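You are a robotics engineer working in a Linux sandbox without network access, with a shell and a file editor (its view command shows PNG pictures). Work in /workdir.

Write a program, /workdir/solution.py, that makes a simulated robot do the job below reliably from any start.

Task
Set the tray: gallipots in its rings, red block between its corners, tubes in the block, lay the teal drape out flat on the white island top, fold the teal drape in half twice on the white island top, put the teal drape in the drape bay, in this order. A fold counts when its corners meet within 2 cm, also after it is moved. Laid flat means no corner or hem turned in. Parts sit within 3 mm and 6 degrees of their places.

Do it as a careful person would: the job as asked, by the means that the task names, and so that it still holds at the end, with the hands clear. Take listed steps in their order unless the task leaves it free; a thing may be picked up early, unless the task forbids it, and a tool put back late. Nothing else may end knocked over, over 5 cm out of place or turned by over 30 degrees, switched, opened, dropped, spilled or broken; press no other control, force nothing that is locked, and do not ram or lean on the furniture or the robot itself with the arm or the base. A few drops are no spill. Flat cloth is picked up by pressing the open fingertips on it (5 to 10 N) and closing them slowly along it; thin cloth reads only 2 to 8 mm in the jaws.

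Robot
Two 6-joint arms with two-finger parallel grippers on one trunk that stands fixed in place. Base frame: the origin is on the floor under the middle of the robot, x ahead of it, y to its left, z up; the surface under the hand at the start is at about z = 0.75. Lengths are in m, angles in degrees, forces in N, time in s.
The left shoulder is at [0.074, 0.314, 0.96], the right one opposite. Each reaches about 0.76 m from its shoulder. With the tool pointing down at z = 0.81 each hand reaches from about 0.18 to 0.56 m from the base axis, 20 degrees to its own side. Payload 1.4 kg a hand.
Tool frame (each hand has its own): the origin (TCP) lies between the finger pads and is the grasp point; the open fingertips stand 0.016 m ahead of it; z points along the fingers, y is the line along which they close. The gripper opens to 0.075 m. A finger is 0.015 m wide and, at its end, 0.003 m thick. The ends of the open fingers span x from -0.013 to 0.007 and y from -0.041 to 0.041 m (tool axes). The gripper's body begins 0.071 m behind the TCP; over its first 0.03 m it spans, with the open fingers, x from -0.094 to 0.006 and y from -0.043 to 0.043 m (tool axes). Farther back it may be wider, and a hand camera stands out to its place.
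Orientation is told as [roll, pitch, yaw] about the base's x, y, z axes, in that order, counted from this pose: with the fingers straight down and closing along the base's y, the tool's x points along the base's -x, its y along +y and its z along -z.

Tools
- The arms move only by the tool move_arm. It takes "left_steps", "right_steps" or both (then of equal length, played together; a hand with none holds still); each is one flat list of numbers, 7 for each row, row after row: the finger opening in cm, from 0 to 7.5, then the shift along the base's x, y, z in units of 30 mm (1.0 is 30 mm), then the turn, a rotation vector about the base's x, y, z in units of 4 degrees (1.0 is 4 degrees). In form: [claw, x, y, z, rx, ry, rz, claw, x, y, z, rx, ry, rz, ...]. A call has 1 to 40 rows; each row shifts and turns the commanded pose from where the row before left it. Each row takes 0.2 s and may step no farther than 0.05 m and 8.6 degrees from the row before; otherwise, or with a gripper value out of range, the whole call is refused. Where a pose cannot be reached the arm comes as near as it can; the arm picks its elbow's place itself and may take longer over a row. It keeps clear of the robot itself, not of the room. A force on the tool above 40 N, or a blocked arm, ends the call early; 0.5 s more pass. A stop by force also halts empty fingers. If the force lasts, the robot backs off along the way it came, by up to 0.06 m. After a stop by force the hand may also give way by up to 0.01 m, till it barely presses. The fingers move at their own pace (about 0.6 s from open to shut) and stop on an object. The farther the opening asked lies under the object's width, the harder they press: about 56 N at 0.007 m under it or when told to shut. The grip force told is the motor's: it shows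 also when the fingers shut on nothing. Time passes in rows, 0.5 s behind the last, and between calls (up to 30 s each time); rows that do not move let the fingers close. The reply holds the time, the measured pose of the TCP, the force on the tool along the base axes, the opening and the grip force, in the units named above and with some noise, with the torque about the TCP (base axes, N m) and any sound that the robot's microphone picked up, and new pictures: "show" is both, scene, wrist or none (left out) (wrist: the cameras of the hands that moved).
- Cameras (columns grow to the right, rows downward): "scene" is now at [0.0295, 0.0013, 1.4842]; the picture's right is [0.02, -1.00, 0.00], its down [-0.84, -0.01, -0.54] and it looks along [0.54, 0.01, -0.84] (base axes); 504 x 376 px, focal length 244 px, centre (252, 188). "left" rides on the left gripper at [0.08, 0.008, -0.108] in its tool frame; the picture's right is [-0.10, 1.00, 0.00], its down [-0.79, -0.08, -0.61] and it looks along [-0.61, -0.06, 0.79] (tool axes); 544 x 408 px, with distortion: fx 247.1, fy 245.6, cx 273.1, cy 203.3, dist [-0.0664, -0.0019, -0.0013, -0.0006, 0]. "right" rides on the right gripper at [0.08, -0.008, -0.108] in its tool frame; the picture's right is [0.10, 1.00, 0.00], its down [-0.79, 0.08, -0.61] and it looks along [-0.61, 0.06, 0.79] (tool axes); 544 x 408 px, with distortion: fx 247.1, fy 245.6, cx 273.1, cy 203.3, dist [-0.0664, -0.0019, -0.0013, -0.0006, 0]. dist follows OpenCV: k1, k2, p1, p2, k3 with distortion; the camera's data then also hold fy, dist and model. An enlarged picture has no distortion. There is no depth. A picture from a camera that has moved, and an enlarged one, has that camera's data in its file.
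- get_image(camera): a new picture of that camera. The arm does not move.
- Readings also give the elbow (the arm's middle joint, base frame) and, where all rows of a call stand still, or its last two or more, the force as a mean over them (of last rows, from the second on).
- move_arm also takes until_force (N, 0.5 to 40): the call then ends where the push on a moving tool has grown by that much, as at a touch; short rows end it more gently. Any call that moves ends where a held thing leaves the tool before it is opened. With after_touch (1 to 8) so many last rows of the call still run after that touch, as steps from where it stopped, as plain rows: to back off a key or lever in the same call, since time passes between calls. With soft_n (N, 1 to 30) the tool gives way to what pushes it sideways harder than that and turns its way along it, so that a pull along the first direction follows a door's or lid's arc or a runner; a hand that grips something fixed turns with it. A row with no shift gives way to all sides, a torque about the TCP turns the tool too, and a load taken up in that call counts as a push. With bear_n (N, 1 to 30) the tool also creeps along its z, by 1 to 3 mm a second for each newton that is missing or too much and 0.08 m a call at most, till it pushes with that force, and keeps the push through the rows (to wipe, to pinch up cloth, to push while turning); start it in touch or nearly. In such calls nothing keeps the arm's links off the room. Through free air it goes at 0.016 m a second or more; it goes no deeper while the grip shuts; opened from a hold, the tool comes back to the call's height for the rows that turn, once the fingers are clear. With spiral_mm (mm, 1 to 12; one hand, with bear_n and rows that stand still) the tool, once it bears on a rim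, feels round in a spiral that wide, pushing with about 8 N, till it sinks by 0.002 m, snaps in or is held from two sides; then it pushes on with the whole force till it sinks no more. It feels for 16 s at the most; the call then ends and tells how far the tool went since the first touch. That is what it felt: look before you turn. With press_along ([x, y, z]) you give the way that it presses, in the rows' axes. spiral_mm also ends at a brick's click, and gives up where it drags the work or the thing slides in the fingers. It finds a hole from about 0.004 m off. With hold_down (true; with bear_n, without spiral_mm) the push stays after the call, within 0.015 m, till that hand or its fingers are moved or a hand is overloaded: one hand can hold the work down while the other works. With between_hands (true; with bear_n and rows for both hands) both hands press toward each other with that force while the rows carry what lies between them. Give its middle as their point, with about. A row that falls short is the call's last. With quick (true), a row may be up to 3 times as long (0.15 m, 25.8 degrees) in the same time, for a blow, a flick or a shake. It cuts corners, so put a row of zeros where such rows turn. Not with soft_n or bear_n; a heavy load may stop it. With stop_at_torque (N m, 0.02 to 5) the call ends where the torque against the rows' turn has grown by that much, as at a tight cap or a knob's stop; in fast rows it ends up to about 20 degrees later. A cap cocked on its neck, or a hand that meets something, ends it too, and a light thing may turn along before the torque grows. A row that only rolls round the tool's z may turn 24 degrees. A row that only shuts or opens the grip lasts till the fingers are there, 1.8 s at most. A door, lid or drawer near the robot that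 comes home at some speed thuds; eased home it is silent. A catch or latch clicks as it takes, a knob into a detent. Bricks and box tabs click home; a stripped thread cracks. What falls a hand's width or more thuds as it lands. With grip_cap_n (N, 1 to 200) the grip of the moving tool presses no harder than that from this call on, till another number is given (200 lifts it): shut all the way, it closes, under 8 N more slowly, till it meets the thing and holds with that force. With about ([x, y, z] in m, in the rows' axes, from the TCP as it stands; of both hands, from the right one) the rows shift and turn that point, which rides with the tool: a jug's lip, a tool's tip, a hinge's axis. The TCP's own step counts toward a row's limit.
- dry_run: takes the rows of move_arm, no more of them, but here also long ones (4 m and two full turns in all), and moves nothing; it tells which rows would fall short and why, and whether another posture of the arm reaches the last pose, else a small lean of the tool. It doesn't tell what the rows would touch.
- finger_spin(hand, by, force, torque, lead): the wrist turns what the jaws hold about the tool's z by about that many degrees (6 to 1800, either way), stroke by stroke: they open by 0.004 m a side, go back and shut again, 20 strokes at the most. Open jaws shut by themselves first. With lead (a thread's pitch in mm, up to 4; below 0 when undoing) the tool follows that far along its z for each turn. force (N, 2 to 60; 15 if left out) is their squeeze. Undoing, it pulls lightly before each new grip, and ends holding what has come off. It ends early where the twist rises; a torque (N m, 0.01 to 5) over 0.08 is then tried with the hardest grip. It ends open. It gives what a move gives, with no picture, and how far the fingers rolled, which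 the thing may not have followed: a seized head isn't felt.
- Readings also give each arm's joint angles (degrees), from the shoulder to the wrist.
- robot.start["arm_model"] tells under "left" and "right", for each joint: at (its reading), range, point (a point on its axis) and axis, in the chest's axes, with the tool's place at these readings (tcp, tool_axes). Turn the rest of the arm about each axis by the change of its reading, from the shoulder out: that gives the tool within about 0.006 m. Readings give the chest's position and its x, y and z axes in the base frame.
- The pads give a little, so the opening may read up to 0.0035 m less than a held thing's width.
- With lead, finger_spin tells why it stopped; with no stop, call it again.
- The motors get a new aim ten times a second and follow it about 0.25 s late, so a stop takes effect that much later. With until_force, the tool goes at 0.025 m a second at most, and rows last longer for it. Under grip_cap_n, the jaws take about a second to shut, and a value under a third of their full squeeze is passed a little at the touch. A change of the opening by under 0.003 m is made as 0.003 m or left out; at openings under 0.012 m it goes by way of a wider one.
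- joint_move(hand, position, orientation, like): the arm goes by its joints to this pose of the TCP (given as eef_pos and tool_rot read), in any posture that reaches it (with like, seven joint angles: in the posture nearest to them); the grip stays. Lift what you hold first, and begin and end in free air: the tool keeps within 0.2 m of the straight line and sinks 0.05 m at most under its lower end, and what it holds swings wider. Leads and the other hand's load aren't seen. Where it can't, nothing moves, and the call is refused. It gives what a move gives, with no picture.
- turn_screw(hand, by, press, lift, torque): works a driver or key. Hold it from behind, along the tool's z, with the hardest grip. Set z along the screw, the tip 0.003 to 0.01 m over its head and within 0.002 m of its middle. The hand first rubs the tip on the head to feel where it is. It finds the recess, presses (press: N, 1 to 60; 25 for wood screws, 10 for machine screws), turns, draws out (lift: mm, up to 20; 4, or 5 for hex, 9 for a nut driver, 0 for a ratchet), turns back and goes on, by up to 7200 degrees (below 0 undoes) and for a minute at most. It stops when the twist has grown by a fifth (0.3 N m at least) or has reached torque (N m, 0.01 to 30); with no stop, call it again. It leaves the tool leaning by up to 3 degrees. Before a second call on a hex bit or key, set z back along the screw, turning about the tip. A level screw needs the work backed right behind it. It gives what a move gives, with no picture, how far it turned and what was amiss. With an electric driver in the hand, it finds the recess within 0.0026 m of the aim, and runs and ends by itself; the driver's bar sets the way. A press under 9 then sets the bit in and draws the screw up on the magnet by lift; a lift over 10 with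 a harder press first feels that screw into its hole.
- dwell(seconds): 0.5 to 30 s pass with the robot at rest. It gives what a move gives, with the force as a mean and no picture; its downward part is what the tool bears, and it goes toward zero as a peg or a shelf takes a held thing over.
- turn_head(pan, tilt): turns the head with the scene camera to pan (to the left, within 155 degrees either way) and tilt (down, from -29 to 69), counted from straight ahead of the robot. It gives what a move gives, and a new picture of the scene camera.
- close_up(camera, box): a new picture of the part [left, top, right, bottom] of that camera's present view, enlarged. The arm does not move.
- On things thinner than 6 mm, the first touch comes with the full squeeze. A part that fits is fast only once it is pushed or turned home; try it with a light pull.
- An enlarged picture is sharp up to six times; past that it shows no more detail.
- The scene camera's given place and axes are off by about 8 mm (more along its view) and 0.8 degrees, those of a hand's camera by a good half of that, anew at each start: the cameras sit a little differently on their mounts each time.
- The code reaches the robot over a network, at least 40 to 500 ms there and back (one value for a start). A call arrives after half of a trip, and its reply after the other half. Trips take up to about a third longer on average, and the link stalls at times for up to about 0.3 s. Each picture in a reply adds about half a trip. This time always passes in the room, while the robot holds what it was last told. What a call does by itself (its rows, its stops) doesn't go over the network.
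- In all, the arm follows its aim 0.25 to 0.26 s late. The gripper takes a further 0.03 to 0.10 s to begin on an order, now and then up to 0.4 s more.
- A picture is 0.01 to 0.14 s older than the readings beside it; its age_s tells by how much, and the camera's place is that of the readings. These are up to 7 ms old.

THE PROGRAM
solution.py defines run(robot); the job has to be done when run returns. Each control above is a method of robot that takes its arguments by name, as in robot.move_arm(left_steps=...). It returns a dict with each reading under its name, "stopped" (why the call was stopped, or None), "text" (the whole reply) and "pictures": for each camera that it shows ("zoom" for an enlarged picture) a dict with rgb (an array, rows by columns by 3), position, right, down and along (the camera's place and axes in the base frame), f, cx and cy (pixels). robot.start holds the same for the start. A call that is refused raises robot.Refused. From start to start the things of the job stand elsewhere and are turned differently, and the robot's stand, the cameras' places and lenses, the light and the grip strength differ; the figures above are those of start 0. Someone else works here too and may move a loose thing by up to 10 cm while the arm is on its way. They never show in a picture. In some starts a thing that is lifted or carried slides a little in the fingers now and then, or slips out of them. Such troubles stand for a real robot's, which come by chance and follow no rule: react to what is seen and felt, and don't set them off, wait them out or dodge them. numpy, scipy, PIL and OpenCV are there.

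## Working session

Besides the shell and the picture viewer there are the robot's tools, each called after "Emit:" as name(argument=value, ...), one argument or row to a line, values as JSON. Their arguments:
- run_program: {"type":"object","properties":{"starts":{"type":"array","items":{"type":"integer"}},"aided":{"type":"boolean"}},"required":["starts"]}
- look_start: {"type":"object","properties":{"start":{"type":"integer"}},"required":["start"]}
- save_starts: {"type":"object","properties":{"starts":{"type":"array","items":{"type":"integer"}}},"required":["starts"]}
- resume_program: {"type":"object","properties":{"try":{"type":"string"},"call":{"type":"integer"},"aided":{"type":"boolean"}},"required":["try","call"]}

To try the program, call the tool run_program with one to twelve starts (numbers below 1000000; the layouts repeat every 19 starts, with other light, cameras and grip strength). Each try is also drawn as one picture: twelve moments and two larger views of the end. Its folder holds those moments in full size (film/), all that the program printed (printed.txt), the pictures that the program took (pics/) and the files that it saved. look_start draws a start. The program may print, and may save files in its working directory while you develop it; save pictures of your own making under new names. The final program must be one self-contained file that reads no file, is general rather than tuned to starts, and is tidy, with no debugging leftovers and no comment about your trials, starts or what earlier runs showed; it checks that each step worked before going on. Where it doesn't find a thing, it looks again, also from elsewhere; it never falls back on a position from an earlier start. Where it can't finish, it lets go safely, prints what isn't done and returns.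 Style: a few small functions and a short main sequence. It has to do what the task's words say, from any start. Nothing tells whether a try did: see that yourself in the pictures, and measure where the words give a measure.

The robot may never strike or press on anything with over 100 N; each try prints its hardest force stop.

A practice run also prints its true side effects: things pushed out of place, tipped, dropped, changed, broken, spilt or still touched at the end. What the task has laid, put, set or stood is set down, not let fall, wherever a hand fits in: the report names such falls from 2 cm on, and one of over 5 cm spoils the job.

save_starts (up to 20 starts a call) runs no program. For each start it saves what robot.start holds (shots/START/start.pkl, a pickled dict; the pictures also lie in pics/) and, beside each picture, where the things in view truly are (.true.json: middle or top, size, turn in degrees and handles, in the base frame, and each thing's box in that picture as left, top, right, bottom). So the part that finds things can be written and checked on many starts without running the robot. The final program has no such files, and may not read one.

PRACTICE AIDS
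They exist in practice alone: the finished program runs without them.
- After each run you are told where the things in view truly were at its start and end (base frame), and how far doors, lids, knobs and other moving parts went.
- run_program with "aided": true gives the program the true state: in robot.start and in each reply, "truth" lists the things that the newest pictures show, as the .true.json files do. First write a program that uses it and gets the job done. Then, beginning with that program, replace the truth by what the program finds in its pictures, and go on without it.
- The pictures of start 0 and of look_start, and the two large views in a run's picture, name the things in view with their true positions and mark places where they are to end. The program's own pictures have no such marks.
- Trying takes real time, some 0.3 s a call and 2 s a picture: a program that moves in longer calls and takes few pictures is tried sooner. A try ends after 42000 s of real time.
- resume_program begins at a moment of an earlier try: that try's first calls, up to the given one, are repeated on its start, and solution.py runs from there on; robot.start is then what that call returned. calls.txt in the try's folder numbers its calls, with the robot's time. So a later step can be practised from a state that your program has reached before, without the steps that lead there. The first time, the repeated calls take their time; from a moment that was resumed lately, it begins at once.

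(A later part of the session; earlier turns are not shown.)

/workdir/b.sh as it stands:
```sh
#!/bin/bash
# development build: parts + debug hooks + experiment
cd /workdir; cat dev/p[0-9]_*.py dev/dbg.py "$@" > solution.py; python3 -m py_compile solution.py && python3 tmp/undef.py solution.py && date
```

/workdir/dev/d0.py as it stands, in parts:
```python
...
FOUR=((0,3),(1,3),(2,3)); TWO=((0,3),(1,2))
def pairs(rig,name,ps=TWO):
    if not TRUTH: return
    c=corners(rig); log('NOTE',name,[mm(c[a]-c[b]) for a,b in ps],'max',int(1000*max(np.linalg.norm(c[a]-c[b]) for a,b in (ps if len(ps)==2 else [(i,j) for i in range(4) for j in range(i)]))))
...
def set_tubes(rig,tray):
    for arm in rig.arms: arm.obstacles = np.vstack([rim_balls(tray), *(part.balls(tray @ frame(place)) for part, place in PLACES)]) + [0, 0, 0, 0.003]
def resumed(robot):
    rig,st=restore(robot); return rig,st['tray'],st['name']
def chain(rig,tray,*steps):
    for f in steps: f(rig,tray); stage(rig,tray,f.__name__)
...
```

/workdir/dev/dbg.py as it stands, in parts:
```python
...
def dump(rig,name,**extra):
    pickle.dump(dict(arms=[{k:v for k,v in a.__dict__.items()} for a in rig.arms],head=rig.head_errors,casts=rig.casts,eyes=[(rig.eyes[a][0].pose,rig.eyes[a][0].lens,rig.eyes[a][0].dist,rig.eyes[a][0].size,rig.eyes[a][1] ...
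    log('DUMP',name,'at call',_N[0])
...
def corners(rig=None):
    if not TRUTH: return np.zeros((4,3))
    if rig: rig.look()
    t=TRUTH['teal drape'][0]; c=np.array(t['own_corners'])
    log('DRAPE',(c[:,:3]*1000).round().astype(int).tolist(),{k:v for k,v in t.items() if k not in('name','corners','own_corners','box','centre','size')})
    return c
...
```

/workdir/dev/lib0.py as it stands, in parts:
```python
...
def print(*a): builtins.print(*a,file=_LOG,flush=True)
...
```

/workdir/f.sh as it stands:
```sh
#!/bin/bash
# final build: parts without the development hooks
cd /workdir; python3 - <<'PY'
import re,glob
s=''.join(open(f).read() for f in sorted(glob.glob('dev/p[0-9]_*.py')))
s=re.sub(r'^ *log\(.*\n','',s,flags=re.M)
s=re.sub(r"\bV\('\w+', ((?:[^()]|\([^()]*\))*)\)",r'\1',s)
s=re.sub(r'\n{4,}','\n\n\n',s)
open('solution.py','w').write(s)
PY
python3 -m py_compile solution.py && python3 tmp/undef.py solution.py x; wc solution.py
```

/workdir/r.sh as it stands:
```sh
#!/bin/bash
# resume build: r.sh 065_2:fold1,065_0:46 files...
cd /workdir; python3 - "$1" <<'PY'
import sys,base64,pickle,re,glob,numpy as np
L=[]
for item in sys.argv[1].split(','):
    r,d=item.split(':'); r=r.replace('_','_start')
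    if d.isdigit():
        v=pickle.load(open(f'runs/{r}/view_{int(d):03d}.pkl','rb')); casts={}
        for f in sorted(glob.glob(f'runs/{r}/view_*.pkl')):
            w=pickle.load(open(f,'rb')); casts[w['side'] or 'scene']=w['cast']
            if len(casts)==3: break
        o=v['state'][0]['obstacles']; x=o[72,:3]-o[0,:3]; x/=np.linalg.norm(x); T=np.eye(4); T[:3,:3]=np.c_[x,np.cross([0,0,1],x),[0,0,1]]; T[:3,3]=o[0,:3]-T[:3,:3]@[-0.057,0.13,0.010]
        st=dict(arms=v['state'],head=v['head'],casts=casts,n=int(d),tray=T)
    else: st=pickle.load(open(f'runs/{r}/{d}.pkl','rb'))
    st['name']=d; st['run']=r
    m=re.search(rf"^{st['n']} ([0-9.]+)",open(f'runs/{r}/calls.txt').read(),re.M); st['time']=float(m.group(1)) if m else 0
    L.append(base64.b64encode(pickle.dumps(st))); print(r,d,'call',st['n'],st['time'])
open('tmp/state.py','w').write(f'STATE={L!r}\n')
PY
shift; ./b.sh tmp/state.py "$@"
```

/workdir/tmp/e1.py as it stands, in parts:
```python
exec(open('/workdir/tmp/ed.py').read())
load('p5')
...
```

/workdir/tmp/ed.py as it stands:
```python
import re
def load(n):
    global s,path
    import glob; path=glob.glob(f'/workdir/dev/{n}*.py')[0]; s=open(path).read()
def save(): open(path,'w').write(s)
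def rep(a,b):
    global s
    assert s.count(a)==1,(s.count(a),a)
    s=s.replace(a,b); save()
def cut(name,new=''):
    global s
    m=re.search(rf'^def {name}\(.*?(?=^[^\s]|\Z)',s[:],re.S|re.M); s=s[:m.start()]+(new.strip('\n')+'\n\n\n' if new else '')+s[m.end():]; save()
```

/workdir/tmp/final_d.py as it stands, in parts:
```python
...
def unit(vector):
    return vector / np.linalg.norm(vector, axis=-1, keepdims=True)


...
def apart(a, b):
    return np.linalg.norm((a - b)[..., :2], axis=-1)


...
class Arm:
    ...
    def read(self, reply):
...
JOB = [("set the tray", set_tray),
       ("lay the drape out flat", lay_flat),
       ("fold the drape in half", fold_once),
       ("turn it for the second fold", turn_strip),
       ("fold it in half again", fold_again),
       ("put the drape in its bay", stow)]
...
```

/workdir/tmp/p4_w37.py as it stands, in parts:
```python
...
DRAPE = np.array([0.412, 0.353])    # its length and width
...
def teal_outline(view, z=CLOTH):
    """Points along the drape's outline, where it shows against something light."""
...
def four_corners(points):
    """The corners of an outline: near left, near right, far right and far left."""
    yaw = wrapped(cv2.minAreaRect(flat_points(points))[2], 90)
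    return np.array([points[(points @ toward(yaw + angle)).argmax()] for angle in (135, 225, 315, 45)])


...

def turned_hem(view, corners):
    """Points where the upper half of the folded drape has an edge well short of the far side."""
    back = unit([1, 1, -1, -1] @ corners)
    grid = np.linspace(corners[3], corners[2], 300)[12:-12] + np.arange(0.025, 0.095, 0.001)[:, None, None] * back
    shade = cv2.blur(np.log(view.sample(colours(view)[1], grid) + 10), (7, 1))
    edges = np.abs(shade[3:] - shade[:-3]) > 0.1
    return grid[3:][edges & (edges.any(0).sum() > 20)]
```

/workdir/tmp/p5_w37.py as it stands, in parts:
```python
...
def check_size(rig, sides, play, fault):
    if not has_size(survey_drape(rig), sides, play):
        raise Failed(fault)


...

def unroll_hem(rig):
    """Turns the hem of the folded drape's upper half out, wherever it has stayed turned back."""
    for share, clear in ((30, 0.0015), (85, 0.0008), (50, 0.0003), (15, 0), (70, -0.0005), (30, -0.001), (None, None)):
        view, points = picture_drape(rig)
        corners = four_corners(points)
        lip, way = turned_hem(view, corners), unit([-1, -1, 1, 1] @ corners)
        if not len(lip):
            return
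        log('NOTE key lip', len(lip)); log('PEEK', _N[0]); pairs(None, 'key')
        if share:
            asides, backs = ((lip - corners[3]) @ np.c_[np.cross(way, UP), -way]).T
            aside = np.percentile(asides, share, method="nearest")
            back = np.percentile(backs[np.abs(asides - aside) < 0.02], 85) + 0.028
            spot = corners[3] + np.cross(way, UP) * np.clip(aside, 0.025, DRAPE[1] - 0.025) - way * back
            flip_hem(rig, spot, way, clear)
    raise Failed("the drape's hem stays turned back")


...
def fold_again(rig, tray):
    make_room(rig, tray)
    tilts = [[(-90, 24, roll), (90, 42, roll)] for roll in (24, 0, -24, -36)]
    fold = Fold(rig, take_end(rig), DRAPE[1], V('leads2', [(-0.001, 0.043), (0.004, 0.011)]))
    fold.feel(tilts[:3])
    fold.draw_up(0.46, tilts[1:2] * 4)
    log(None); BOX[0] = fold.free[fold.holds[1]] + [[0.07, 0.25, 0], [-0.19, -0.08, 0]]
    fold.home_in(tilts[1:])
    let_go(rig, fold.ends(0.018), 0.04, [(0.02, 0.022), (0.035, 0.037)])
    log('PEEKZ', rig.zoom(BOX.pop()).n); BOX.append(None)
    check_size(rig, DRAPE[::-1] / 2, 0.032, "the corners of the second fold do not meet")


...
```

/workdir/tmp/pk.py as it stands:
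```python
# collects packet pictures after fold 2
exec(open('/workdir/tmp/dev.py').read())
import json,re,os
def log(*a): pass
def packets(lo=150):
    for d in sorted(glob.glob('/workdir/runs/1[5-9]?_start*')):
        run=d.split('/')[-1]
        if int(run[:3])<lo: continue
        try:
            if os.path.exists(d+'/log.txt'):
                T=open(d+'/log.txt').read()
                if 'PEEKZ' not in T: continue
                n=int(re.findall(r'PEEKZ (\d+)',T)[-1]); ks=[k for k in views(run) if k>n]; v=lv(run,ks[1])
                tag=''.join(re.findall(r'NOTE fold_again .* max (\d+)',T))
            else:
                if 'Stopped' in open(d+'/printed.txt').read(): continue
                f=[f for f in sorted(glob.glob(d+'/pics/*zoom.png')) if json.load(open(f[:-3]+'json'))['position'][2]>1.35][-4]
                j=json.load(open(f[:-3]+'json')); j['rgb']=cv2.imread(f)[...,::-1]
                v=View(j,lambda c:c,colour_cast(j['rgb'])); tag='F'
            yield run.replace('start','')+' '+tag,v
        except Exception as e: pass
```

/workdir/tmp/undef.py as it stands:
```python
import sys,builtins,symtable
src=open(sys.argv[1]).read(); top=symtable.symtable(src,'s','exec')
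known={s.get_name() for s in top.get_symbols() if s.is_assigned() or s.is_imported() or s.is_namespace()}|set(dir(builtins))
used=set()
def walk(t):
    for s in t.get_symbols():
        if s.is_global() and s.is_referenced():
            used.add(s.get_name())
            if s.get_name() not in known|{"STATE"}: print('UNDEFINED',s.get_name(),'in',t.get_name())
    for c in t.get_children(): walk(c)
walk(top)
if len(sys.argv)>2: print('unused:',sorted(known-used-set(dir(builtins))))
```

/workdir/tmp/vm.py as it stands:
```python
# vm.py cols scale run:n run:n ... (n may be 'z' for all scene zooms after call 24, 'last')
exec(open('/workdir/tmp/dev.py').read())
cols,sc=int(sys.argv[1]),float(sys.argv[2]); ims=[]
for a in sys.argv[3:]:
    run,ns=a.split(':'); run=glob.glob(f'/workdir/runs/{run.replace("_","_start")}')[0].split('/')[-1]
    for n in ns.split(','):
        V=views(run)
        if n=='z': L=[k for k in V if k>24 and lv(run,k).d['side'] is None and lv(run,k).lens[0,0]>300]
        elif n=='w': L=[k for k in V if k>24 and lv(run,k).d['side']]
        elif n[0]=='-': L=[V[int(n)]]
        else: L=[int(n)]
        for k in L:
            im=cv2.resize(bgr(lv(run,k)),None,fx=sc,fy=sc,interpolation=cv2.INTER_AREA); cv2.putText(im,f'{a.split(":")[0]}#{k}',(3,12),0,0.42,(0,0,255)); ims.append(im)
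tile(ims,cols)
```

```bash
cd /workdir && cat > /tmp/e.py <<'E'
exec(open('/workdir/tmp/ed.py').read())
load('p4')
rep('''def turned_hem(view, corners):
    """Points where the upper half of the folded drape has an edge well short of the far side."""
    back = unit([1, 1, -1, -1] @ corners)
    grid = np.linspace(corners[3], corners[2], 300)[12:-12] + np.arange(0.025, 0.095, 0.001)[:, None, None] * back
''','''def turned_hem(view, corners, margin, contrast):
    """Points where the folded drape's top layer has an edge well short of the far side, right of a margin."""
    back, side = unit([1, 1, -1, -1] @ corners), corners[2] - corners[3]
    far_side = corners[3] + np.outer(np.arange(margin, np.linalg.norm(side) - 0.014, 0.0012), unit(side))
    grid = far_side + np.arange(0.025, 0.095, 0.001)[:, None, None] * back
''')
rep("> 0.1\n    return grid[3:]","> contrast\n    return grid[3:]")
load('p5')
rep('''def unroll_hem(rig):
    """Turns the hem of the folded drape's upper half out, wherever it has stayed turned back."""''','''def unroll_hem(rig, margin, contrast):
    """Turns the hem of the folded drape's top layer out, wherever it has stayed turned back."""''')
rep("turned_hem(view, corners), unit","turned_hem(view, corners, margin, contrast), unit")
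rep("np.clip(aside, 0.025, DRAPE[1] - 0.025) - way","np.clip(aside, 0.025, apart(*corners[2:]) - 0.025) - way")
rep("    unroll_hem(rig)\n","    unroll_hem(rig, margin=0.014, contrast=0.1)\n")
rep('''    check_size(rig, DRAPE[::-1] / 2, 0.032''','''    unroll_hem(rig, margin=0.085, contrast=0.24)
    check_size(rig, DRAPE[::-1] / 2, 0.032''')
E
python3 /tmp/e.py; cat > tmp/pk2.py <<'E'
exec(open('/workdir/tmp/pk.py').read())
for name,v in packets():
    c=four_corners(teal_outline(v)); r=[len(turned_hem(v,c,0.085,k)) for k in (0.14,0.18,0.24)]
    if any(r): print(name,r)
E
python3 tmp/pk2.py; cat > dev/e49.py <<'E'
JOB[:]=[('x',set_tubes)]
E
./b.sh dev/d0.py dev/e49.py
```

```text
153_185 F [55, 0, 0]
156_187  [115, 0, 0]
167_231 F [316, 161, 103]
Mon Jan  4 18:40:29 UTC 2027
```

Emit:
run_program(
  starts=[231,210],
  aided=true,
)

```text
start 231: the program ran to its end; ended at 46 s after 21 calls; force stops 0; side effects: none; picture: runs/168_start231/film.png
truly, at the start (base frame, m): steel gallipot middle [0.314, 0.423, 0.765], turned 122.0 degrees; steel gallipot middle [0.399, 0.449, 0.765], turned -63.0 degrees; red tube block middle [0.531, 0.421, 0.764], turned -99.0 degrees; flushing tube middle [0.629, 0.447, 0.794], turned -86.0 degrees; flushing tube middle [0.673, 0.45, 0.794], turned -86.0 degrees; teal drape middle [0.429, -0.178, 0.756], its own corners [[0.363, -0.015, 0.751], [0.259, -0.352, 0.751], [0.479, -0.318, 0.751], [0.58, 0.004, 0.751]], 47% lying open; white island top top [0.525, -0.115, 0.75], turned -90.0 degrees; drape bay top [0.536, 0.23, 0.754], turned -90.0 degrees; transfer tray middle [0.478, 0.23, 0.76], turned -90.0 degrees; island labels drawer middle [0.41, 0.165, 0.617], slid to 0.0 (shut 0.0, open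 0.361)
truly, at the end (base frame, m): steel gallipot middle [0.314, 0.423, 0.765], turned 122.0 degrees; steel gallipot middle [0.399, 0.449, 0.765], turned -63.0 degrees; red tube block middle [0.531, 0.421, 0.764], turned -99.0 degrees; flushing tube middle [0.629, 0.447, 0.794], turned -86.0 degrees; flushing tube middle [0.673, 0.45, 0.794], turned -86.0 degrees; teal drape middle [0.429, -0.178, 0.756], its own corners [[0.363, -0.015, 0.751], [0.259, -0.352, 0.751], [0.479, -0.318, 0.751], [0.58, 0.004, 0.751]], 47% lying open; white island top top [0.525, -0.115, 0.75], turned -90.0 degrees; drape bay top [0.536, 0.23, 0.754], turned -90.0 degrees; yellow carry incubator lid middle [0.379, -0.855, 0.913], turned to -0.0 degrees (shut 0.0, open 95.0); island denuding drawer middle [0.41, -0.445, 0.617], slid to 0.0 (shut 0.0, open 0.361); yellow carry incubator middle [0.39, -0.855, 0.838], turned 90.0 degrees; transfer tray middle [0.478, 0.23, 0.76], turned -90.0 degrees
truly, parts that move: island labels drawer slides from 0 (shut) to 361 (open) mm: 0 at the start, 0 to 0 on the way, 0 at the end; island denuding drawer slides from 0 (shut) to 361 (open) mm: 0 at the start, 0 to 0 on the way, 0 at the end; yellow carry incubator lid turns from 0 (shut) to 95 (open) degrees: -0 at the start, -0 to -0 on the way, -0 at the end; island tissue drawer slides from 0 (shut) to 361 (open) mm: 0 at the start, 0 to 0 on the way, 0 at the end

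start 210: the program ran to its end; ended at 46 s after 21 calls; force stops 0; side effects: none; picture: runs/168_start210/film.png
truly, at the start (base frame, m): steel gallipot middle [0.282, 0.377, 0.765], turned 84.0 degrees; steel gallipot middle [0.344, 0.351, 0.765], turned -84.0 degrees; red tube block middle [0.429, 0.376, 0.764], turned -93.0 degrees; flushing tube middle [0.496, 0.386, 0.794], turned -88.0 degrees; flushing tube middle [0.54, 0.387, 0.794], turned -88.0 degrees; teal drape middle [0.413, -0.225, 0.756], its own corners [[0.325, -0.072, 0.751], [0.269, -0.42, 0.751], [0.482, -0.356, 0.751], [0.538, -0.023, 0.752]], 47% lying open; white island top top [0.475, -0.165, 0.75], turned -90.0 degrees; drape bay top [0.486, 0.18, 0.754], turned -90.0 degrees; transfer tray middle [0.428, 0.18, 0.76], turned -90.0 degrees; island labels drawer middle [0.36, 0.115, 0.617], slid to 0.0 (shut 0.0, open 0.361); white tube stand middle [0.518, 0.387, 0.763], turned -88.0 degrees
truly, at the end (base frame, m): steel gallipot middle [0.282, 0.377, 0.765], turned 84.0 degrees; steel gallipot middle [0.344, 0.351, 0.765], turned -84.0 degrees; red tube block middle [0.429, 0.376, 0.764], turned -93.0 degrees; flushing tube middle [0.496, 0.386, 0.794], turned -88.0 degrees; flushing tube middle [0.54, 0.387, 0.794], turned -88.0 degrees; teal drape middle [0.413, -0.225, 0.756], its own corners [[0.325, -0.072, 0.751], [0.269, -0.42, 0.751], [0.482, -0.356, 0.751], [0.538, -0.023, 0.752]], 47% lying open; white island top top [0.475, -0.165, 0.75], turned -90.0 degrees; drape bay top [0.486, 0.18, 0.754], turned -90.0 degrees; island denuding drawer middle [0.36, -0.495, 0.617], slid to 0.0 (shut 0.0, open 0.361); yellow carry incubator lid middle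 [0.329, -0.905, 0.913], turned to -0.0 degrees (shut 0.0, open 95.0); white tube stand middle [0.518, 0.387, 0.763], turned -88.0 degrees; yellow carry incubator middle [0.34, -0.905, 0.838], turned 90.0 degrees
truly, parts that move: island labels drawer slides from 0 (shut) to 361 (open) mm: 0 at the start, 0 to 0 on the way, 0 at the end; island denuding drawer slides from 0 (shut) to 361 (open) mm: 0 at the start, 0 to 0 on the way, 0 at the end; yellow carry incubator lid turns from 0 (shut) to 95 (open) degrees: -0 at the start, -0 to -0 on the way, -0 at the end; island tissue drawer slides from 0 (shut) to 361 (open) mm: 0 at the start, 0 to 0 on the way, 0 at the end
```

```bash
cd /workdir && sed -i 's/margin=0.085, contrast=0.24/margin=0.085, contrast=0.19/' dev/p5_drape.py && python3 - <<'E'
import pickle
st=pickle.load(open('/workdir/runs/168_start231/set_tubes.pkl','rb')); st['n']=390
pickle.dump(st,open('/workdir/runs/167_start231/lip.pkl','wb'))
E
cat > dev/e50.py <<'E'
@guarded
def run(robot):
    rig,tray,name=resumed(robot); pairs(rig,'before',FOUR)
    unroll_hem(rig, margin=0.085, contrast=0.19); pairs(rig,'after',FOUR); log('PEEK',_N[0])
    check_size(rig, DRAPE[::-1] / 2, 0.032, "x"); chain(rig,tray,stow)
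E
./r.sh 167_231:lip dev/d0.py dev/e50.py
```

```text
167_start231 lip call 390 587.7
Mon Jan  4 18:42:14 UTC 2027
```

Emit:
resume_program(
  try="167_start231",
  call=390,
  aided=true,
)

```text
start 231: the program ran to its end; ended at 695 s after 60 calls; force stops 0; side effects: none; picture: runs/169_start231/film.png
truly, at the start (base frame, m): steel gallipot middle [0.314, 0.423, 0.765], turned 122.0 degrees; steel gallipot middle [0.399, 0.449, 0.765], turned -63.0 degrees; red tube block middle [0.531, 0.421, 0.764], turned -99.0 degrees; flushing tube middle [0.629, 0.447, 0.794], turned -86.0 degrees; flushing tube middle [0.673, 0.45, 0.794], turned -86.0 degrees; teal drape middle [0.429, -0.178, 0.756], its own corners [[0.363, -0.015, 0.751], [0.259, -0.352, 0.751], [0.479, -0.318, 0.751], [0.58, 0.004, 0.751]], 47% lying open; white island top top [0.525, -0.115, 0.75], turned -90.0 degrees; drape bay top [0.536, 0.23, 0.754], turned -90.0 degrees; transfer tray middle [0.478, 0.23, 0.76], turned -90.0 degrees; island labels drawer middle [0.41, 0.165, 0.617], slid to 0.0 (shut 0.0, open 0.361)
truly, at the end (base frame, m): steel gallipot middle [0.351, 0.318, 0.769], turned 86.0 degrees; steel gallipot middle [0.351, 0.248, 0.769], turned -88.0 degrees; red tube block middle [0.35, 0.156, 0.768], turned -90.0 degrees; flushing tube middle [0.35, 0.14, 0.799], turned -151.0 degrees; flushing tube middle [0.35, 0.171, 0.799], turned -145.0 degrees; teal drape middle [0.524, 0.246, 0.76], its own corners [[0.594, 0.136, 0.757], [0.601, 0.142, 0.757], [0.585, 0.138, 0.763], [0.594, 0.131, 0.755]], 26% lying open; white island top top [0.525, -0.115, 0.75], turned -90.0 degrees; drape bay top [0.536, 0.23, 0.754], turned -90.0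 degrees; yellow carry incubator lid middle [0.379, -0.855, 0.913], turned to -0.0 degrees (shut 0.0, open 95.0); yellow carry incubator middle [0.39, -0.855, 0.838], turned 90.0 degrees; island denuding drawer middle [0.41, -0.445, 0.617], slid to 0.0 (shut 0.0, open 0.361); yellow carry incubator latch middle [0.497, -0.855, 0.933], turned to 0.0 degrees (shut 0.0, open 90.0); yellow carry incubator power switch middle [0.522, -0.793, 0.807], turned to -11.0 degrees (shut -11.0, open 11.0); transfer tray middle [0.478, 0.23, 0.76], turned -90.0 degrees
truly, parts that move: island labels drawer slides from 0 (shut) to 361 (open) mm: 0 at the start, 0 to 0 on the way, 0 at the end; island denuding drawer slides from 0 (shut) to 361 (open) mm: 0 at the start, 0 to 0 on the way, 0 at the end; island tissue drawer slides from 0 (shut) to 361 (open) mm: 0 at the start, 0 to 0 on the way, 0 at the end; island blocks drawer slides from 0 (shut) to 361 (open) mm: 0 at the start, 0 to 0 on the way, 0 at the end; island fourth cable flap turns from 0 (shut) to 95 (open) degrees: -0 at the start, -0 to -0 on the way, -0 at the end; island third cable flap turns from 0 (shut) to 95 (open) degrees: -0 at the start, -0 to -0 on the way, -0 at the end; yellow carry incubator lid turns from 0 (shut) to 95 (open) degrees: -0 at the start, -0 to -0 on the way, -0 at the end; yellow carry incubator latch turns from 0 (shut) to 90 (open) degrees: 0 at the start, 0 to 0 on the way, 0 at the end
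```

```bash
cd /workdir; grep -h "NOTE\|PEEK" runs/169_start231/log.txt; python3 tmp/vm.py 4 0.8 169_231:z
```

```text
NOTE before [[2, 3, 1], [8, 9, 2], [-56, 8, 20]] max 66
NOTE key lip 178
PEEK 394
NOTE key [[2, 3, 1], [64, 1, -18]] max 66
PEEKL 399
NOTE key lip 255
PEEK 403
NOTE key [[1, 3, 1], [75, -1, -11]] max 75
PEEKL 408
NOTE after [[2, 3, 1], [8, 8, 2], [-6, 9, 10]] max 16
PEEK 413
NOTE size [  6.   9. -23.   1.] 14
NOTE key p [[2, 3, 1], [8, 8, 2], [-6, 9, 10]] max 16
NOTE key s [[1, 3, 1], [7, 9, 2], [-8, 8, 9]] max 16
NOTE key gather l 0.0046 lean 36 [23.  6.]
NOTE key h [[2, 3, 1], [8, 9, 2], [-8, 6, 9]] max 17
NOTE key c [[1, 5, 2], [8, 10, 2], [-8, 8, 8]] max 17
NOTE release [([452, 340, 774], 'took', [14, 14], 'z', [0.27, -0.33, -0.91], 'y', [0.79, 0.62, 0.01])]
NOTE key bay [-118, -97] [111, 140]
NOTE key b [[0, 5, 2], [7, 11, 2], [-9, 7, 8]] max 17
PEEK 450
NOTE stow [[0, 5, 2], [7, 11, 2], [-9, 7, 8]] max 17
```

View /workdir/tmp/m.png

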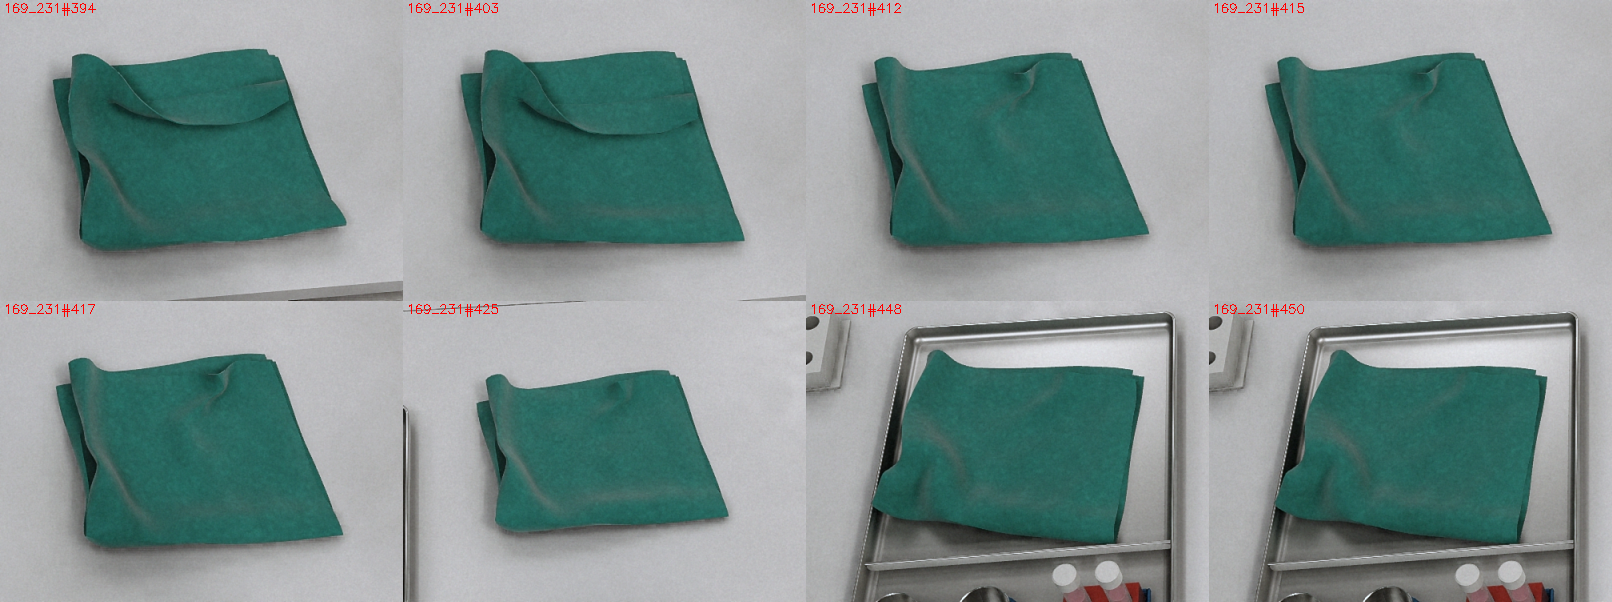

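```bash
cd /workdir && ./f.sh && cp solution.py tmp/final_e.py; cat dev/p3_parts.py
```

```text
unused: ['run']
 1961 12059 96429 solution.py


# ---------------------------------------------------------------- seeing the parts

def darkness(view):
    return -np.log(np.max(colours(view), axis=0) + 30) / 2


def redness(view):
    red, green, _ = colours(view)
    return (red - green) / (red + green + 20)


def pinkness(view):
    tint = redness(view)
    red = grown(tint > 0.33, max(2, round(0.0012 * view.lens[0, 0] / 0.17)))
    return 3.5 * cv2.GaussianBlur(np.maximum(tint, 0) * ~red, (0, 0), 0.8)


class Part:
    """A kind of part. Its frame is in the middle of its foot; `shape` spans what stands out in `tint`."""

    def __init__(self, name, size, shape, tint, grip_at, sunk, foot=TOP):
        self.name, self.size, self.shape, self.tint = name, np.array(size), np.vstack(shape), tint
        self.grip_at, self.sunk, self.foot = grip_at, sunk, foot

    def balls(self, pose):
        """Balls that cover the part."""
        spare = np.maximum(self.size - self.size[0], 0.008) / 2
        middles = [[0, y, self.size[2] / 2 + z] for y in spare[1] * np.linspace(-1, 1, 3)
                   for z in spare[2] * np.linspace(-1, 1, 4)]
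        return np.c_[placed(pose, middles), np.full(len(middles), self.size[0] / 2)]


GALLIPOT = Part("gallipot", [0.042, 0.042, 0.03], circle(0.0199, 0.03), darkness, 0.027, MARK_HEIGHT)
BLOCK = Part("red block", [0.032, 0.06, 0.028],
             [[x, y, z] for x in (-0.0159, 0.0159) for y in (-0.0298, 0.0298) for z in (0, 0.028)],
             redness, 0.026, MARK_HEIGHT)
TUBE = Part("tube", [0.018, 0.018, 0.08], [circle(0.0068, 0.019), circle(0.0068, 0.0385)], pinkness, 0.075, 0.023, FLOOR)
HOLE = Part("hole", [0.018, 0.018, 0], circle(0.009, 0), darkness, 0, 0)
HOLES = np.array([[0, -0.016, 0.005], [0, 0.016, 0.005]])


def hull_sides(pixels):
    """The corners of the convex hull of some pixels, with each side's run and outward normal."""
    corners = pixels[cv2.convexHull(pixels.astype(np.float32), returnPoints=False)[:, 0]]
    runs = np.roll(corners, -1, axis=0) - corners
    return corners, runs, unit(runs[:, ::-1] * [1, -1] + 1e-9)


def edges_round(view, tint, pixels, reach, skip, thin):
    """The clearest edges or thin lines, so many pixels in or out from a hull, that lie against something light.

    Sides between two corners that are marked in `skip` are left out.
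    """
    corners, runs, normals = hull_sides(pixels)
    skip = np.isin(corners[:, 0], pixels[skip, 0])
    ends = np.r_[0, np.cumsum(np.linalg.norm(runs, axis=1) * ~(skip & np.roll(skip, -1)))]
    places = np.interp(np.linspace(0, ends[-1], 120, endpoint=False), ends, np.arange(len(ends)))
    side, steps = places.astype(int), np.arange(-reach - 2, reach + 2.1, 0.5)
    lines = (corners[side] + runs[side] * (places % 1)[:, None])[:, None] + normals[side][:, None] * steps[:, None]
    profile = sample(tint, lines)
    if thin:
        profile = cv2.blur(profile, (1, 3)) - 0.9 * cv2.blur(profile, (17, 3))
    fall = profile[:, :-6] - profile[:, 6:]
    best, top = fall.argmax(1), fall.max(1)
    weight = np.maximum(fall - 0.6 * top[:, None], 0) * (np.abs(np.arange(fall.shape[1]) - best[:, None]) < 5)
    edges = np.einsum("ij,ijk->ik", weight, lines[:, 3:-3]) / (weight.sum(1, keepdims=True) + 1e-9)
    beyond = sample(view.rgb[..., 0], (edges + 2 * normals[side])[None])[0]
    return edges[(top > 0.07) & (best % (fall.shape[1] - 1) > 0) & (beyond > 50) & view.shows(edges)]


def fit_part(views, part, pose, doubts, footless=False):
    """The part's pose near a guess that is doubtful by so much along and about its axes; or None."""
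    shape, doubts, change = part.shape, np.array(doubts), np.zeros(6)
    skip = footless & (shape[:, 2] < shape[:, 2].max())
    tints = {view: part.tint(view) for view in views}
    pixel = {view: np.linalg.norm(placed(pose, shape.mean(0)) - view.origin) / view.lens[0, 0] for view in views}

    def moved(change):
        return pose @ frame(UP * part.grip_at + change[:3], turn(change[3:])) @ frame(-UP * part.grip_at)

    def misses(view, change):
        corners, _, normals = hull_sides(view.project(placed(moved(change), shape)))
        return (edges[view] @ normals.T - (corners * normals).sum(1)).max(1) * pixel[view]

    def costs(change):
        return np.concatenate([scale * np.arctan(misses(view, change) / scale) / (pixel[view] + 0.0005)
                               for view in views] + [change / doubts])
    for reach in (0.008, 0.004, 0.002, 0.0012):
        edges = {view: edges_round(view, tints[view], view.project(placed(moved(change), shape)),
                                   reach / pixel[view], skip, part is GALLIPOT) for view in views}
        if min(map(len, edges.values())) < 30:
            return None
        scale = max(reach / 3, *pixel.values())
        change = least_squares(costs, change, x_scale=doubts, max_nfev=15).x
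    spare = [np.sum(np.abs(misses(view, change)) < max(0.0004, pixel[view])) - 40 - 15000 * pixel[view] for view in views]
    log(quality(spare))
    return moved(change) if min(spare) > 0 else None


def rim_votes(view, grid):
    """How well a gallipot's rim, with something dark inside, shows round each point of a millimetre grid."""
    blur = max(0.5, 0.0004 * view.lens[0, 0] / np.linalg.norm(view.origin - grid[0, 0]))
    red, _, blue = (view.sample(colour, grid) for colour in colours(view, blur))
    shade, votes, dark = np.log(red + 20), [], []
    slope = cv2.Sobel(shade, -1, 0, 1) + 1j * cv2.Sobel(shade, -1, 1, 0)
    edges = slope ** 2 / (np.abs(slope) ** 2 + 0.25) * ~grown(np.abs(blue - red) > 0.3 * (blue + red + 20), 2)
    for way in circle(1, 0, 32)[:, :2]:
        inner, rim, outer = (-np.round(way * radius).astype(int) for radius in (16, 20, 25))
        votes.append(cv2.GaussianBlur(np.roll((edges / complex(*way) ** 2).real, rim, (0, 1)), (0, 0), 1.2))
        dark.append(np.clip((np.roll(shade, outer, (0, 1)) - np.roll(shade, inner, (0, 1))) / 0.3, -1, 1))
    return (np.mean(votes, 0) - np.std(votes, 0) / 2 + np.mean(dark, 0) / 15) * view.shows(view.project(grid))


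def rim_guesses(view, low, high, depths=(0,)):
    """Where gallipots stand between two corners of a level patch, or so much nearer; the clearest first."""
    grid = grid_of(*map(np.arange, low[:2], high[:2], [0.001] * 2), FLOOR + GALLIPOT.size[2])
    sight, found, poses = unit(view.origin - grid.mean((0, 1))), [], []
    for depth in depths:
        votes = rim_votes(view, grid + sight * depth)
        peaks = (votes >= cv2.dilate(votes, np.ones((31, 31)))) & (votes > 0.13)
        found += zip(-votes[peaks], (grid[peaks] + sight * depth - UP * GALLIPOT.size[2]).tolist())
    for _, point in sorted(found):
        poses += [frame(point)] * all(apart(pose[:3, 3], point) > 0.035 for pose in poses)
    return poses


def patch_guesses(view, part):
    """Where patches of the part's tint and of about its size show."""
    for blob in blobs(part.tint(view) > 0.25, 12):
        points = view.on_level(pixels_of(blob), part.foot + part.shape[:, 2].mean())
        middle, sides, angle = cv2.minAreaRect(flat_points(points))
        if 0.5 < min(sides) / np.ptp(part.shape[:, 0]) < 2.5:
            yaw = wrapped(angle + 90 * (sides[0] > sides[1]), 180) if part is BLOCK else 0
            yield frame(level(middle, part.foot), turn(UP * np.radians(yaw)))


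def find_parts(view, part, low, high, height_doubt=0.0003, known=()):
    """The poses of all parts of a kind that stand between two corners of a level patch."""
    if part is GALLIPOT:
        guesses, tilt = rim_guesses(view, low - 0.03, high + 0.03, (-0.01, 0, 0.01)), 0.04
    else:
        guesses, tilt = patch_guesses(view, part), 1e-3
    doubts = [0.01, 0.01, height_doubt, tilt, tilt, 0.3 if part is BLOCK else 1e-3]
    poses = (fit_part([view], part, guess, doubts) for guess in (*known, *guesses)
             if np.all((low[:2] < guess[:2, 3]) & (guess[:2, 3] < high[:2])))
    return [pose for pose in poses if pose is not None]


def survey_parts(rig, tray):
    """The poses of the parts on and beside the tray, kind by kind, as the head sees them."""
    low, high = tray[:3, 3] - [0.13, 0.15, 0], tray[:3, 3] + [0.48, 0.3, 0]
    view = rig.zoom([low, high, level([low[0], high[1]], TOP + 0.06), level([high[0], low[1]], TOP)])
    return {GALLIPOT: rim_guesses(view, low, high)[:len(RINGS)],
            BLOCK: find_parts(view, BLOCK, low, high), TUBE: find_parts(view, TUBE, low, high)}


def sight_hole(view, tray, hole):
    """The tray's frame, shifted across the line of sight so that this hole lies where it shows."""
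    for part, place, doubt in ((BLOCK, CORNERS, 0.004), (HOLE, hole + UP * TUBE.sunk, 0.0007)):
        seen = fit_part([view], part, tray @ frame(place), [doubt] * 3 + [0.001, 0.001, 0.02], True)
        if seen is not None:
            sight = unit(seen[:3, 3] - view.origin)
            tray = shifted(tray, np.cross(sight, np.cross(seen[:3, 3] - placed(tray, place), sight)))
    return tray


# ---------------------------------------------------------------- setting the parts

PLACES = [(GALLIPOT, RINGS[1]), (GALLIPOT, RINGS[0]), (BLOCK, CORNERS),
          (TUBE, CORNERS + HOLES[0]), (TUBE, CORNERS + HOLES[1])]
ASIDE = np.array([0.09, 0.2, TOP - FLOOR])    # a place beside the tray that is free once the gallipots are set
FINGER = [[-0.002, 0.012], [-0.008, 0], [0.003, 0], [-0.02, -0.02], [-0.006, -0.02], [0.008, -0.02],
          [-0.038, -0.045], [-0.02, -0.045], [0, -0.045], [0.018, -0.045]]


def rim_balls(tray):
    rim = np.vstack([np.linspace(a, b, 24) for a, b in zip(TRAY_RIM, np.roll(TRAY_RIM, 1, axis=0))])
    return np.c_[placed(tray, rim) - UP * 0.006, np.full(len(rim), 0.01)]


def finger_balls(hand, opening):
    points = [[x, side * (opening / 2 + 0.001), z] for x, z in FINGER for side in (-1, 1)]
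    return np.c_[placed(hand, points), np.full(len(points), 0.005)]


def backed(hand, distance):
    return shifted(hand, unit(UP - hand[:3, 2]) * distance)


def easiest(arm, options):
    """The first of some lists of poses that the arm takes at ease, else the least awkward one."""
    best = (np.inf, None)
    for poses in options:
        strain = max(arm.strain(pose) for pose in poses)
        if strain == 0:
            return poses
        best = min(best, (strain, poses), key=lambda found: found[0])
    if best[1] is None:
        raise Failed(f"a place is out of the {arm.side} arm's reach")
    return best[1]


def choose_part(rig, tray, step):
    """Where the part for this step stands; all else on the table becomes an obstacle."""
    part, place = PLACES[step]
    for _ in head_views(rig):
        found = survey_parts(rig, tray)
        log('NOTE survey', [len(x) for x in found.values()])
        done = [kind.balls(tray @ frame(spot)) for kind, spot in PLACES[:step]]
        loose = [pose for pose in found[part]
                 if all(kind is not part or apart(pose[:3, 3], placed(tray, spot)) > 0.02
                        for kind, spot in PLACES[:step])]
        chosen = nearest(loose, placed(tray, place))
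        if chosen is not None:
            others = [kind.balls(pose) for kind in found for pose in found[kind]
                      if apart(pose[:3, 3], chosen[:3, 3]) > 0.02]
            rig.left.obstacles = np.vstack([rim_balls(tray), *done, *others])
            return chosen
    raise Failed(f"no {part.name} was found standing free")


def opening_for(part, pose, hand):
    return min(OPEN, part.size[np.abs(hand[:3, 1] @ pose[:3, :2]).argmax()] + 0.02)


def choose_grasp(arm, part, pose):
    """The handiest pose of the hand round a part that leaves the fingers room."""
    point = placed(pose, UP * part.grip_at)
    yaws = arm.bearing(point) + np.array([0, -25, 25, -50, 50, -75, 75])
    if part is BLOCK:
        yaws = wrapped(heading(pose[:3, 0]), 180) + np.array(V('across', [0, -90, 90]))
    tilts = [(yaw, lean) for yaw in yaws for lean in np.arange(0, 51, 2.5 if part is BLOCK else 5)]
    hands = (hand_pose(point, *tilt) for tilt in sorted(tilts, key=lambda tilt: tilt[1] > 40))
    free = (hand for hand in hands
            if ball_gap(finger_balls(hand, opening_for(part, pose, hand)), arm.obstacles) > -0.005 * (part is BLOCK))
    return easiest(arm, ([hand, shifted(hand, UP * 0.04), backed(hand, 0.09)] for hand in free))[0]


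def check_held(arm, part):
    if np.abs(arm.width - part.size[:2]).min() > 0.005:
        raise Slipped(f"the {part.name} is not in the fingers")


def take(rig, arm, part, pose):
    """Closes in on a part, looking at it again and again, and lifts it; returns its pose in the hand."""
    hand = choose_grasp(arm, part, pose)
    arm.opening = opening_for(part, pose, hand)
    rig.travel({arm: backed(hand, 0.09)})
    for back in (0.035, 0, None):
        view = rig.zoom(around(placed(pose, part.shape.mean(0)), 0.05), arm)
        foot, doubt = pose[:3, 3], 0.03 if back else 0.012
        seen = nearest(find_parts(view, part, foot - doubt, foot + doubt, 0.01, [] if back else [pose]), foot)
        log('NOTE see', part.name, view.n, QUALITY, None if seen is None else (seen[:3, 3] * 1000).round(1))
        if seen is None:
            raise Slipped(f"the {part.name} is not where it was seen")
        yaw = wrapped(heading(seen[:3, 0]), 180) if part is BLOCK else heading(hand[:3, 1]) - 90
        pose, twist = upright(seen[:3, 3], yaw), np.radians(wrapped(yaw - heading(hand[:3, 1]), 90))
        hand = frame(placed(seen, UP * part.grip_at), turn(UP * twist) @ hand[:3, :3])
        if back is not None:
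            if rig.move({arm: [backed(hand, back)]}, speed=0.06):
                raise Slipped(f"the hand met something on its way to the {part.name}")
            rig.settle({arm: backed(hand, back)}, 0.002, 2)
    held = np.linalg.inv(arm.pose) @ pose
    held[1, 3] = 0
    rig.grip([arm], 0, grip_cap_n=20)
    log('NOTE width', arm.width, 'lean', np.degrees(np.arccos(-hand[2, 2])).round(), 'J3', np.degrees(arm.angles[2]).round())
    check_held(arm, part)
    rig.move({arm: [shifted(hand, UP * (0.042 if part is TUBE else 0.03))]}, speed=0.05)
    check_held(arm, part)
    return held


def bring(rig, arm, part, held, tray, place):
    """Carries the part over its place, no higher than need be; returns how it is to be turned on the tray."""
    spins = {GALLIPOT: (0, -25, -50, -90), BLOCK: (0, 180), TUBE: (-50, -70, -90)}[part]
    hand = np.linalg.inv(held)
    end, = easiest(arm, ([tray @ upright(place, spin) @ hand] for spin in spins))
    start = arm.pose
    for height in TOP + np.array([0.03, 0.05, 0.07, 0.1]):
        way = np.linspace(level((start @ held)[:3, 3], height), level(placed(tray, place), height), 40)
        below = apart(way[:, None], arm.obstacles[:, :3]).min(0) < part.size[1] / 2 + arm.obstacles[:, 3] + 0.008
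        if np.max(arm.obstacles[below, 2:].sum(1), initial=0) < height - 0.004:
            break
    over = shifted(end, UP * max(height - (end @ held)[2, 3], part.sunk + (0.03 if part is TUBE else 0.02)))
    rig.move({arm: [backed(start, max(0, height - (start @ held)[2, 3])), over]}, speed=0.12)
    check_held(arm, part)
    return heading((np.linalg.inv(tray) @ end @ held)[:3, 0])


def shows_holes(rig, arm, pose):
    """Whether the block, in this pose, has its holes on top."""
    view = rig.zoom(around(placed(pose, UP * 0.02), 0.05), arm)
    inner, outer = (view.sample(darkness(view) + redness(view), placed(pose, HOLES[:, None] + circle(radius, TUBE.sunk)))
                    for radius in (0.006, 0.012))
    log('NOTE key holes', view.n, np.percentile(inner - outer, 85).round(2))
    return np.percentile(inner - outer, 85) > 0.14


def check_block(rig, arm, held, tray):
    """Sets the block aside, to be taken anew, if it is held awkwardly; if it lies on its side, rolls it over there."""
    by_ends = held[1, 1] > 0.7 and held[2, 2] < -0.85
    toppled = by_ends and not shows_holes(rig, arm, arm.pose @ held)
    if by_ends and not toppled and arm.reaches(tray @ frame(CORNERS) @ np.linalg.inv(held)):
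        return
    pose = tray @ upright(ASIDE, bring(rig, arm, BLOCK, held, tray, ASIDE))
    rig.move({arm: [pose @ np.linalg.inv(held)]}, speed=0.04)
    for opening, lean in ((OPEN, -15), (0, 50)) if toppled else ():
        rig.grip([arm], opening)
        rig.move({arm: [hand_pose(placed(pose, UP * 0.028), heading(tray[:3, 0]), lean)]}, speed=0.04)
    raise Slipped("the red block was held too awkwardly for its place")


def watch(rig, part, pose, tray, goal, doubts, footless):
    """The poses of a part, or None, and of the tray, as the left hand sees them; both hands look at a tube."""
    points, views = np.vstack([around(placed(at, UP * 0.02), 0.055) for at in (pose, tray @ goal)]), []
    for arm in rig.arms if part is TUBE else [rig.left]:
        view = rig.zoom(points, arm)
        if part is TUBE:
            seen = sight_hole(view, tray, goal[:3, 3])
        else:
            whole = rig.look(arm)
            marks = sight_marks(whole, tray, 0.01)
            seen = whole.pose @ np.linalg.inv(marks[0]) if marks else tray
        log('NOTE place', view.n, (gap(tray @ goal, seen @ goal) * 1000).round(1)[:3])
        tray = seen if arm is rig.left else tray
        view.pose = tray @ np.linalg.inv(seen) @ view.pose
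        views.append(view)
    seen = fit_part(views, part, pose, doubts, footless)
    if seen is None and part is TUBE:
        seen = fit_part(views[1:], part, pose, doubts, footless)
    log('NOTE part', QUALITY, None if seen is None else (gap(pose, seen) * ([1000] * 3 + [57.3] * 3)).round(1))
    log(check(part, tray, pose if seen is None else seen))
    return seen, tray


def levers_of(arm, point):
    """How a point that rides with the hand moves as base, shoulder and elbow turn."""
    joints, axes, _ = arm.chain(arm.angles + arm.offsets)
    return np.cross(axes, point - joints)[:3].T


def line_up(rig, arm, foot, mouth, play):
    """Sets base and elbow so that the shoulder alone takes a point in the hand to a mouth just below it.

    Slow joints go in jerks, so this is done by trial; returns the number of trials. A blocked hand backs off.
    """
    way = np.sign(arm.way[:3])
    for count in range(80):
        point = placed(arm.pose, foot)
        levers, above = levers_of(arm, point), point[2] - mouth[2]
        short = np.linalg.solve(levers, mouth - point)
        aside = np.linalg.norm(levers - np.outer(levers[:, 1], levers[2] / levers[2, 1]), axis=0)
        step = np.clip(short * 0.7, -0.006, 0.006) * (np.abs(short) * aside > play)
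        step[1] = (np.sign(0.011 - above) + np.sign(0.002 - above)) * 0.0006 / levers[2, 1]
        log('creep', (1000 * (point - mouth)).round(1), (short * aside * 1000).round(1), np.degrees(arm.aim - arm.angles).round(2))
        if not (step.any() or way.any()) or arm.width < 0.005:
            break
        if np.abs(arm.aim - arm.angles)[:3].max() > 0.033:
            rig.move({arm: [shifted(arm.pose, UP * 0.012)]}, speed=0.05, learn=False)
            break
        rig.play({arm: [arm.aim + np.r_[step + (np.sign(step) - way) * FRICTION[:3] / 2, 0, 0, 0]]})
        way, arm.way = np.sign(step), np.zeros(6)
    log('NOTE creep', count, (1000 * (point - mouth)).round(1))
    return count


def sink(rig, arm, foot, ends):
    """Takes a point in the hand through these places with the wrist at rest; returns how far it fell short."""
    point, aim, aims = placed(arm.pose, foot), arm.aim, []
    levers = levers_of(arm, point)
    for run in np.diff([point, *ends], axis=0):
        count = 1 + int(np.linalg.norm(run) / 0.004)
        step = np.r_[np.linalg.solve(levers, run) / count, 0, 0, 0]
        way = np.sign(step) * (np.abs(step) > 0.002)
        aim, arm.way = aim + (way - arm.way) * FRICTION / 2, way
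        aims += [aim + step * (index + 1) for index in range(count)]
        aim = aims[-1]
    rig.play({arm: aims})
    log('NOTE sink', (1000 * (placed(arm.pose, foot) - ends[-1])).round(1))
    return (placed(arm.pose, foot) - ends[-1])[2]


def put(rig, arm, part, held, tray, goal):
    """Lowers the held part into its place, looking at both on the way; begins anew if it catches on the rim."""
    doubts = [0.004, 0.002, 0.004, 0.02, 0.05, 0.02]
    for _ in range(8):
        for looks in range(6):
            seen, tray = watch(rig, part, arm.pose @ held, tray, goal, doubts, part is TUBE)
            held = held if seen is None else np.linalg.inv(arm.pose) @ seen
            mouth, foot = placed(tray @ goal, UP * part.sunk), held[:3, 3]
            arc = levers_of(arm, mouth)[:, 1] / levers_of(arm, mouth)[2, 1]
            if not looks:
                over, lean = upright(mouth, heading((tray @ goal)[:3, 0])), toward(arm.bearing(mouth) - 90) * 0.055
                rig.move({arm: [shifted(over, arc * 0.013, lean * (part is TUBE)) @ np.linalg.inv(held)]}, speed=0.05)
            trials = line_up(rig, arm, foot, mouth, 0.0004 + 0.0001 * looks if part is TUBE and looks else 0.001)
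            check_held(arm, part)
            if looks and (not trials or part is not TUBE):
                break
        point, depth = placed(arm.pose, foot), min(part.sunk, 0.008)
        if sink(rig, arm, foot, [point - arc * (point[2] - mouth[2] + 0.0015), mouth - UP * depth]) < depth / 2:
            sink(rig, arm, foot, [mouth - UP * (part.sunk - 0.001)])
            return tray
        rig.move({arm: [shifted(arm.pose, UP * 0.022)]}, speed=0.05, learn=False)
    raise Failed(f"the {part.name} does not go into its place")


def stands_in_hole(rig, arm, tray, goal):
    """Whether this hand sees a tube's tint straight over the hole."""
    view = rig.zoom(around(placed(tray @ goal, UP * 0.02), 0.055), arm)
    axis = placed(sight_hole(view, tray, goal[:3, 3]) @ goal, [np.outer(np.linspace(0.028, 0.036, 5), UP)])
    log('NOTE sits tube', np.median(view.sample(pinkness(view), axis)))
    return np.median(view.sample(pinkness(view), axis)) > 0.18


def sits(rig, arm, part, tray, goal):
    """Lets go of the part, and tells whether it stands in its place; one that leans on the rim is nudged in."""
    hand, top = arm.pose, frame(UP * part.size[2])
    for _ in range(4):
        rig.grip([arm], min(0.072, part.size[1] * 1.3))
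        rig.move({arm: [shifted(hand, UP * 0.035)]}, speed=0.05, learn=False)
        if part is TUBE:
            return all(stands_in_hole(rig, eye, tray, goal) for eye in rig.arms)
        pose, tray = watch(rig, part, tray @ goal, tray, goal, [0.004, 0.004, 0.0002, 0.1, 0.1, 0.1], True)
        off = np.ones(6) if pose is None else gap(tray @ goal @ top, pose @ top)
        log('NOTE sits', (off * ([1000] * 3 + [57.3] * 3)).round(1))
        if np.linalg.norm(off[:2]) < 0.002 and np.linalg.norm(off[3:]) < 0.085:
            return True
        if np.linalg.norm(off[:2]) > 0.008:
            break
        log('NOTE key nudge')
        rig.move({arm: [hand]}, speed=0.05, learn=False)
        rig.grip([arm], 0)
        rig.move({arm: [shifted(arm.pose, unit(level(off, 0)) * 0.004)]}, speed=0.02, learn=False)
    return False


def withdraw(rig, arm):
    """Opens the fingers and takes the hand up and back to its resting place."""
    if arm.opening == 0:
        rig.grip([arm], min(OPEN, arm.width + 0.014))
    rise = max(0, TOP + 0.125 - arm.point[2])
    pose = backed(arm.pose, rise)
    if not arm.solve(pose, arm.angles)[1]:
        pose = shifted(arm.pose, unit(UP - toward(arm.bearing(arm.point))) * rise)
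    rig.move({arm: [pose]}, speed=0.12)
    rig.travel({arm: rest_pose(arm)})


def set_part(rig, tray, step):
    part, place = PLACES[step]
    arm = rig.left
    for _ in range(8):
        try:
            pose = choose_part(rig, tray, step)
            if part is TUBE:
                rig.travel({rig.right: hand_pose(placed(tray, place) + UP * 0.16 - toward(50) * 0.19, 50, 17)})
            held = take(rig, arm, part, pose)
            if part is BLOCK:
                check_block(rig, arm, held, tray)
            goal = upright(place, bring(rig, arm, part, held, tray, place))
            seated = sits(rig, arm, part, put(rig, arm, part, held, tray, goal), goal)
        except Slipped:
            log('NOTE key SLIPPED', sys.exc_info()[1])
            seated = False
        for hand in rig.arms if part is TUBE else [arm]:
            withdraw(rig, hand)
        if seated:
            return
    raise Failed(f"a {part.name} would not sit in its place")


def set_tray(rig, tray):
    for step in range(len(PLACES)):
        set_part(rig, tray, step)
        log(stage(rig, tray, f'part{step}'))
    parts = [part.balls(tray @ frame(place)) for part, place in PLACES]
    for arm in rig.arms:
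        arm.obstacles = np.vstack([rim_balls(tray), *parts]) + [0, 0, 0, 0.003]
    rig.grip([rig.left], OPEN, grip_cap_n=200)
```

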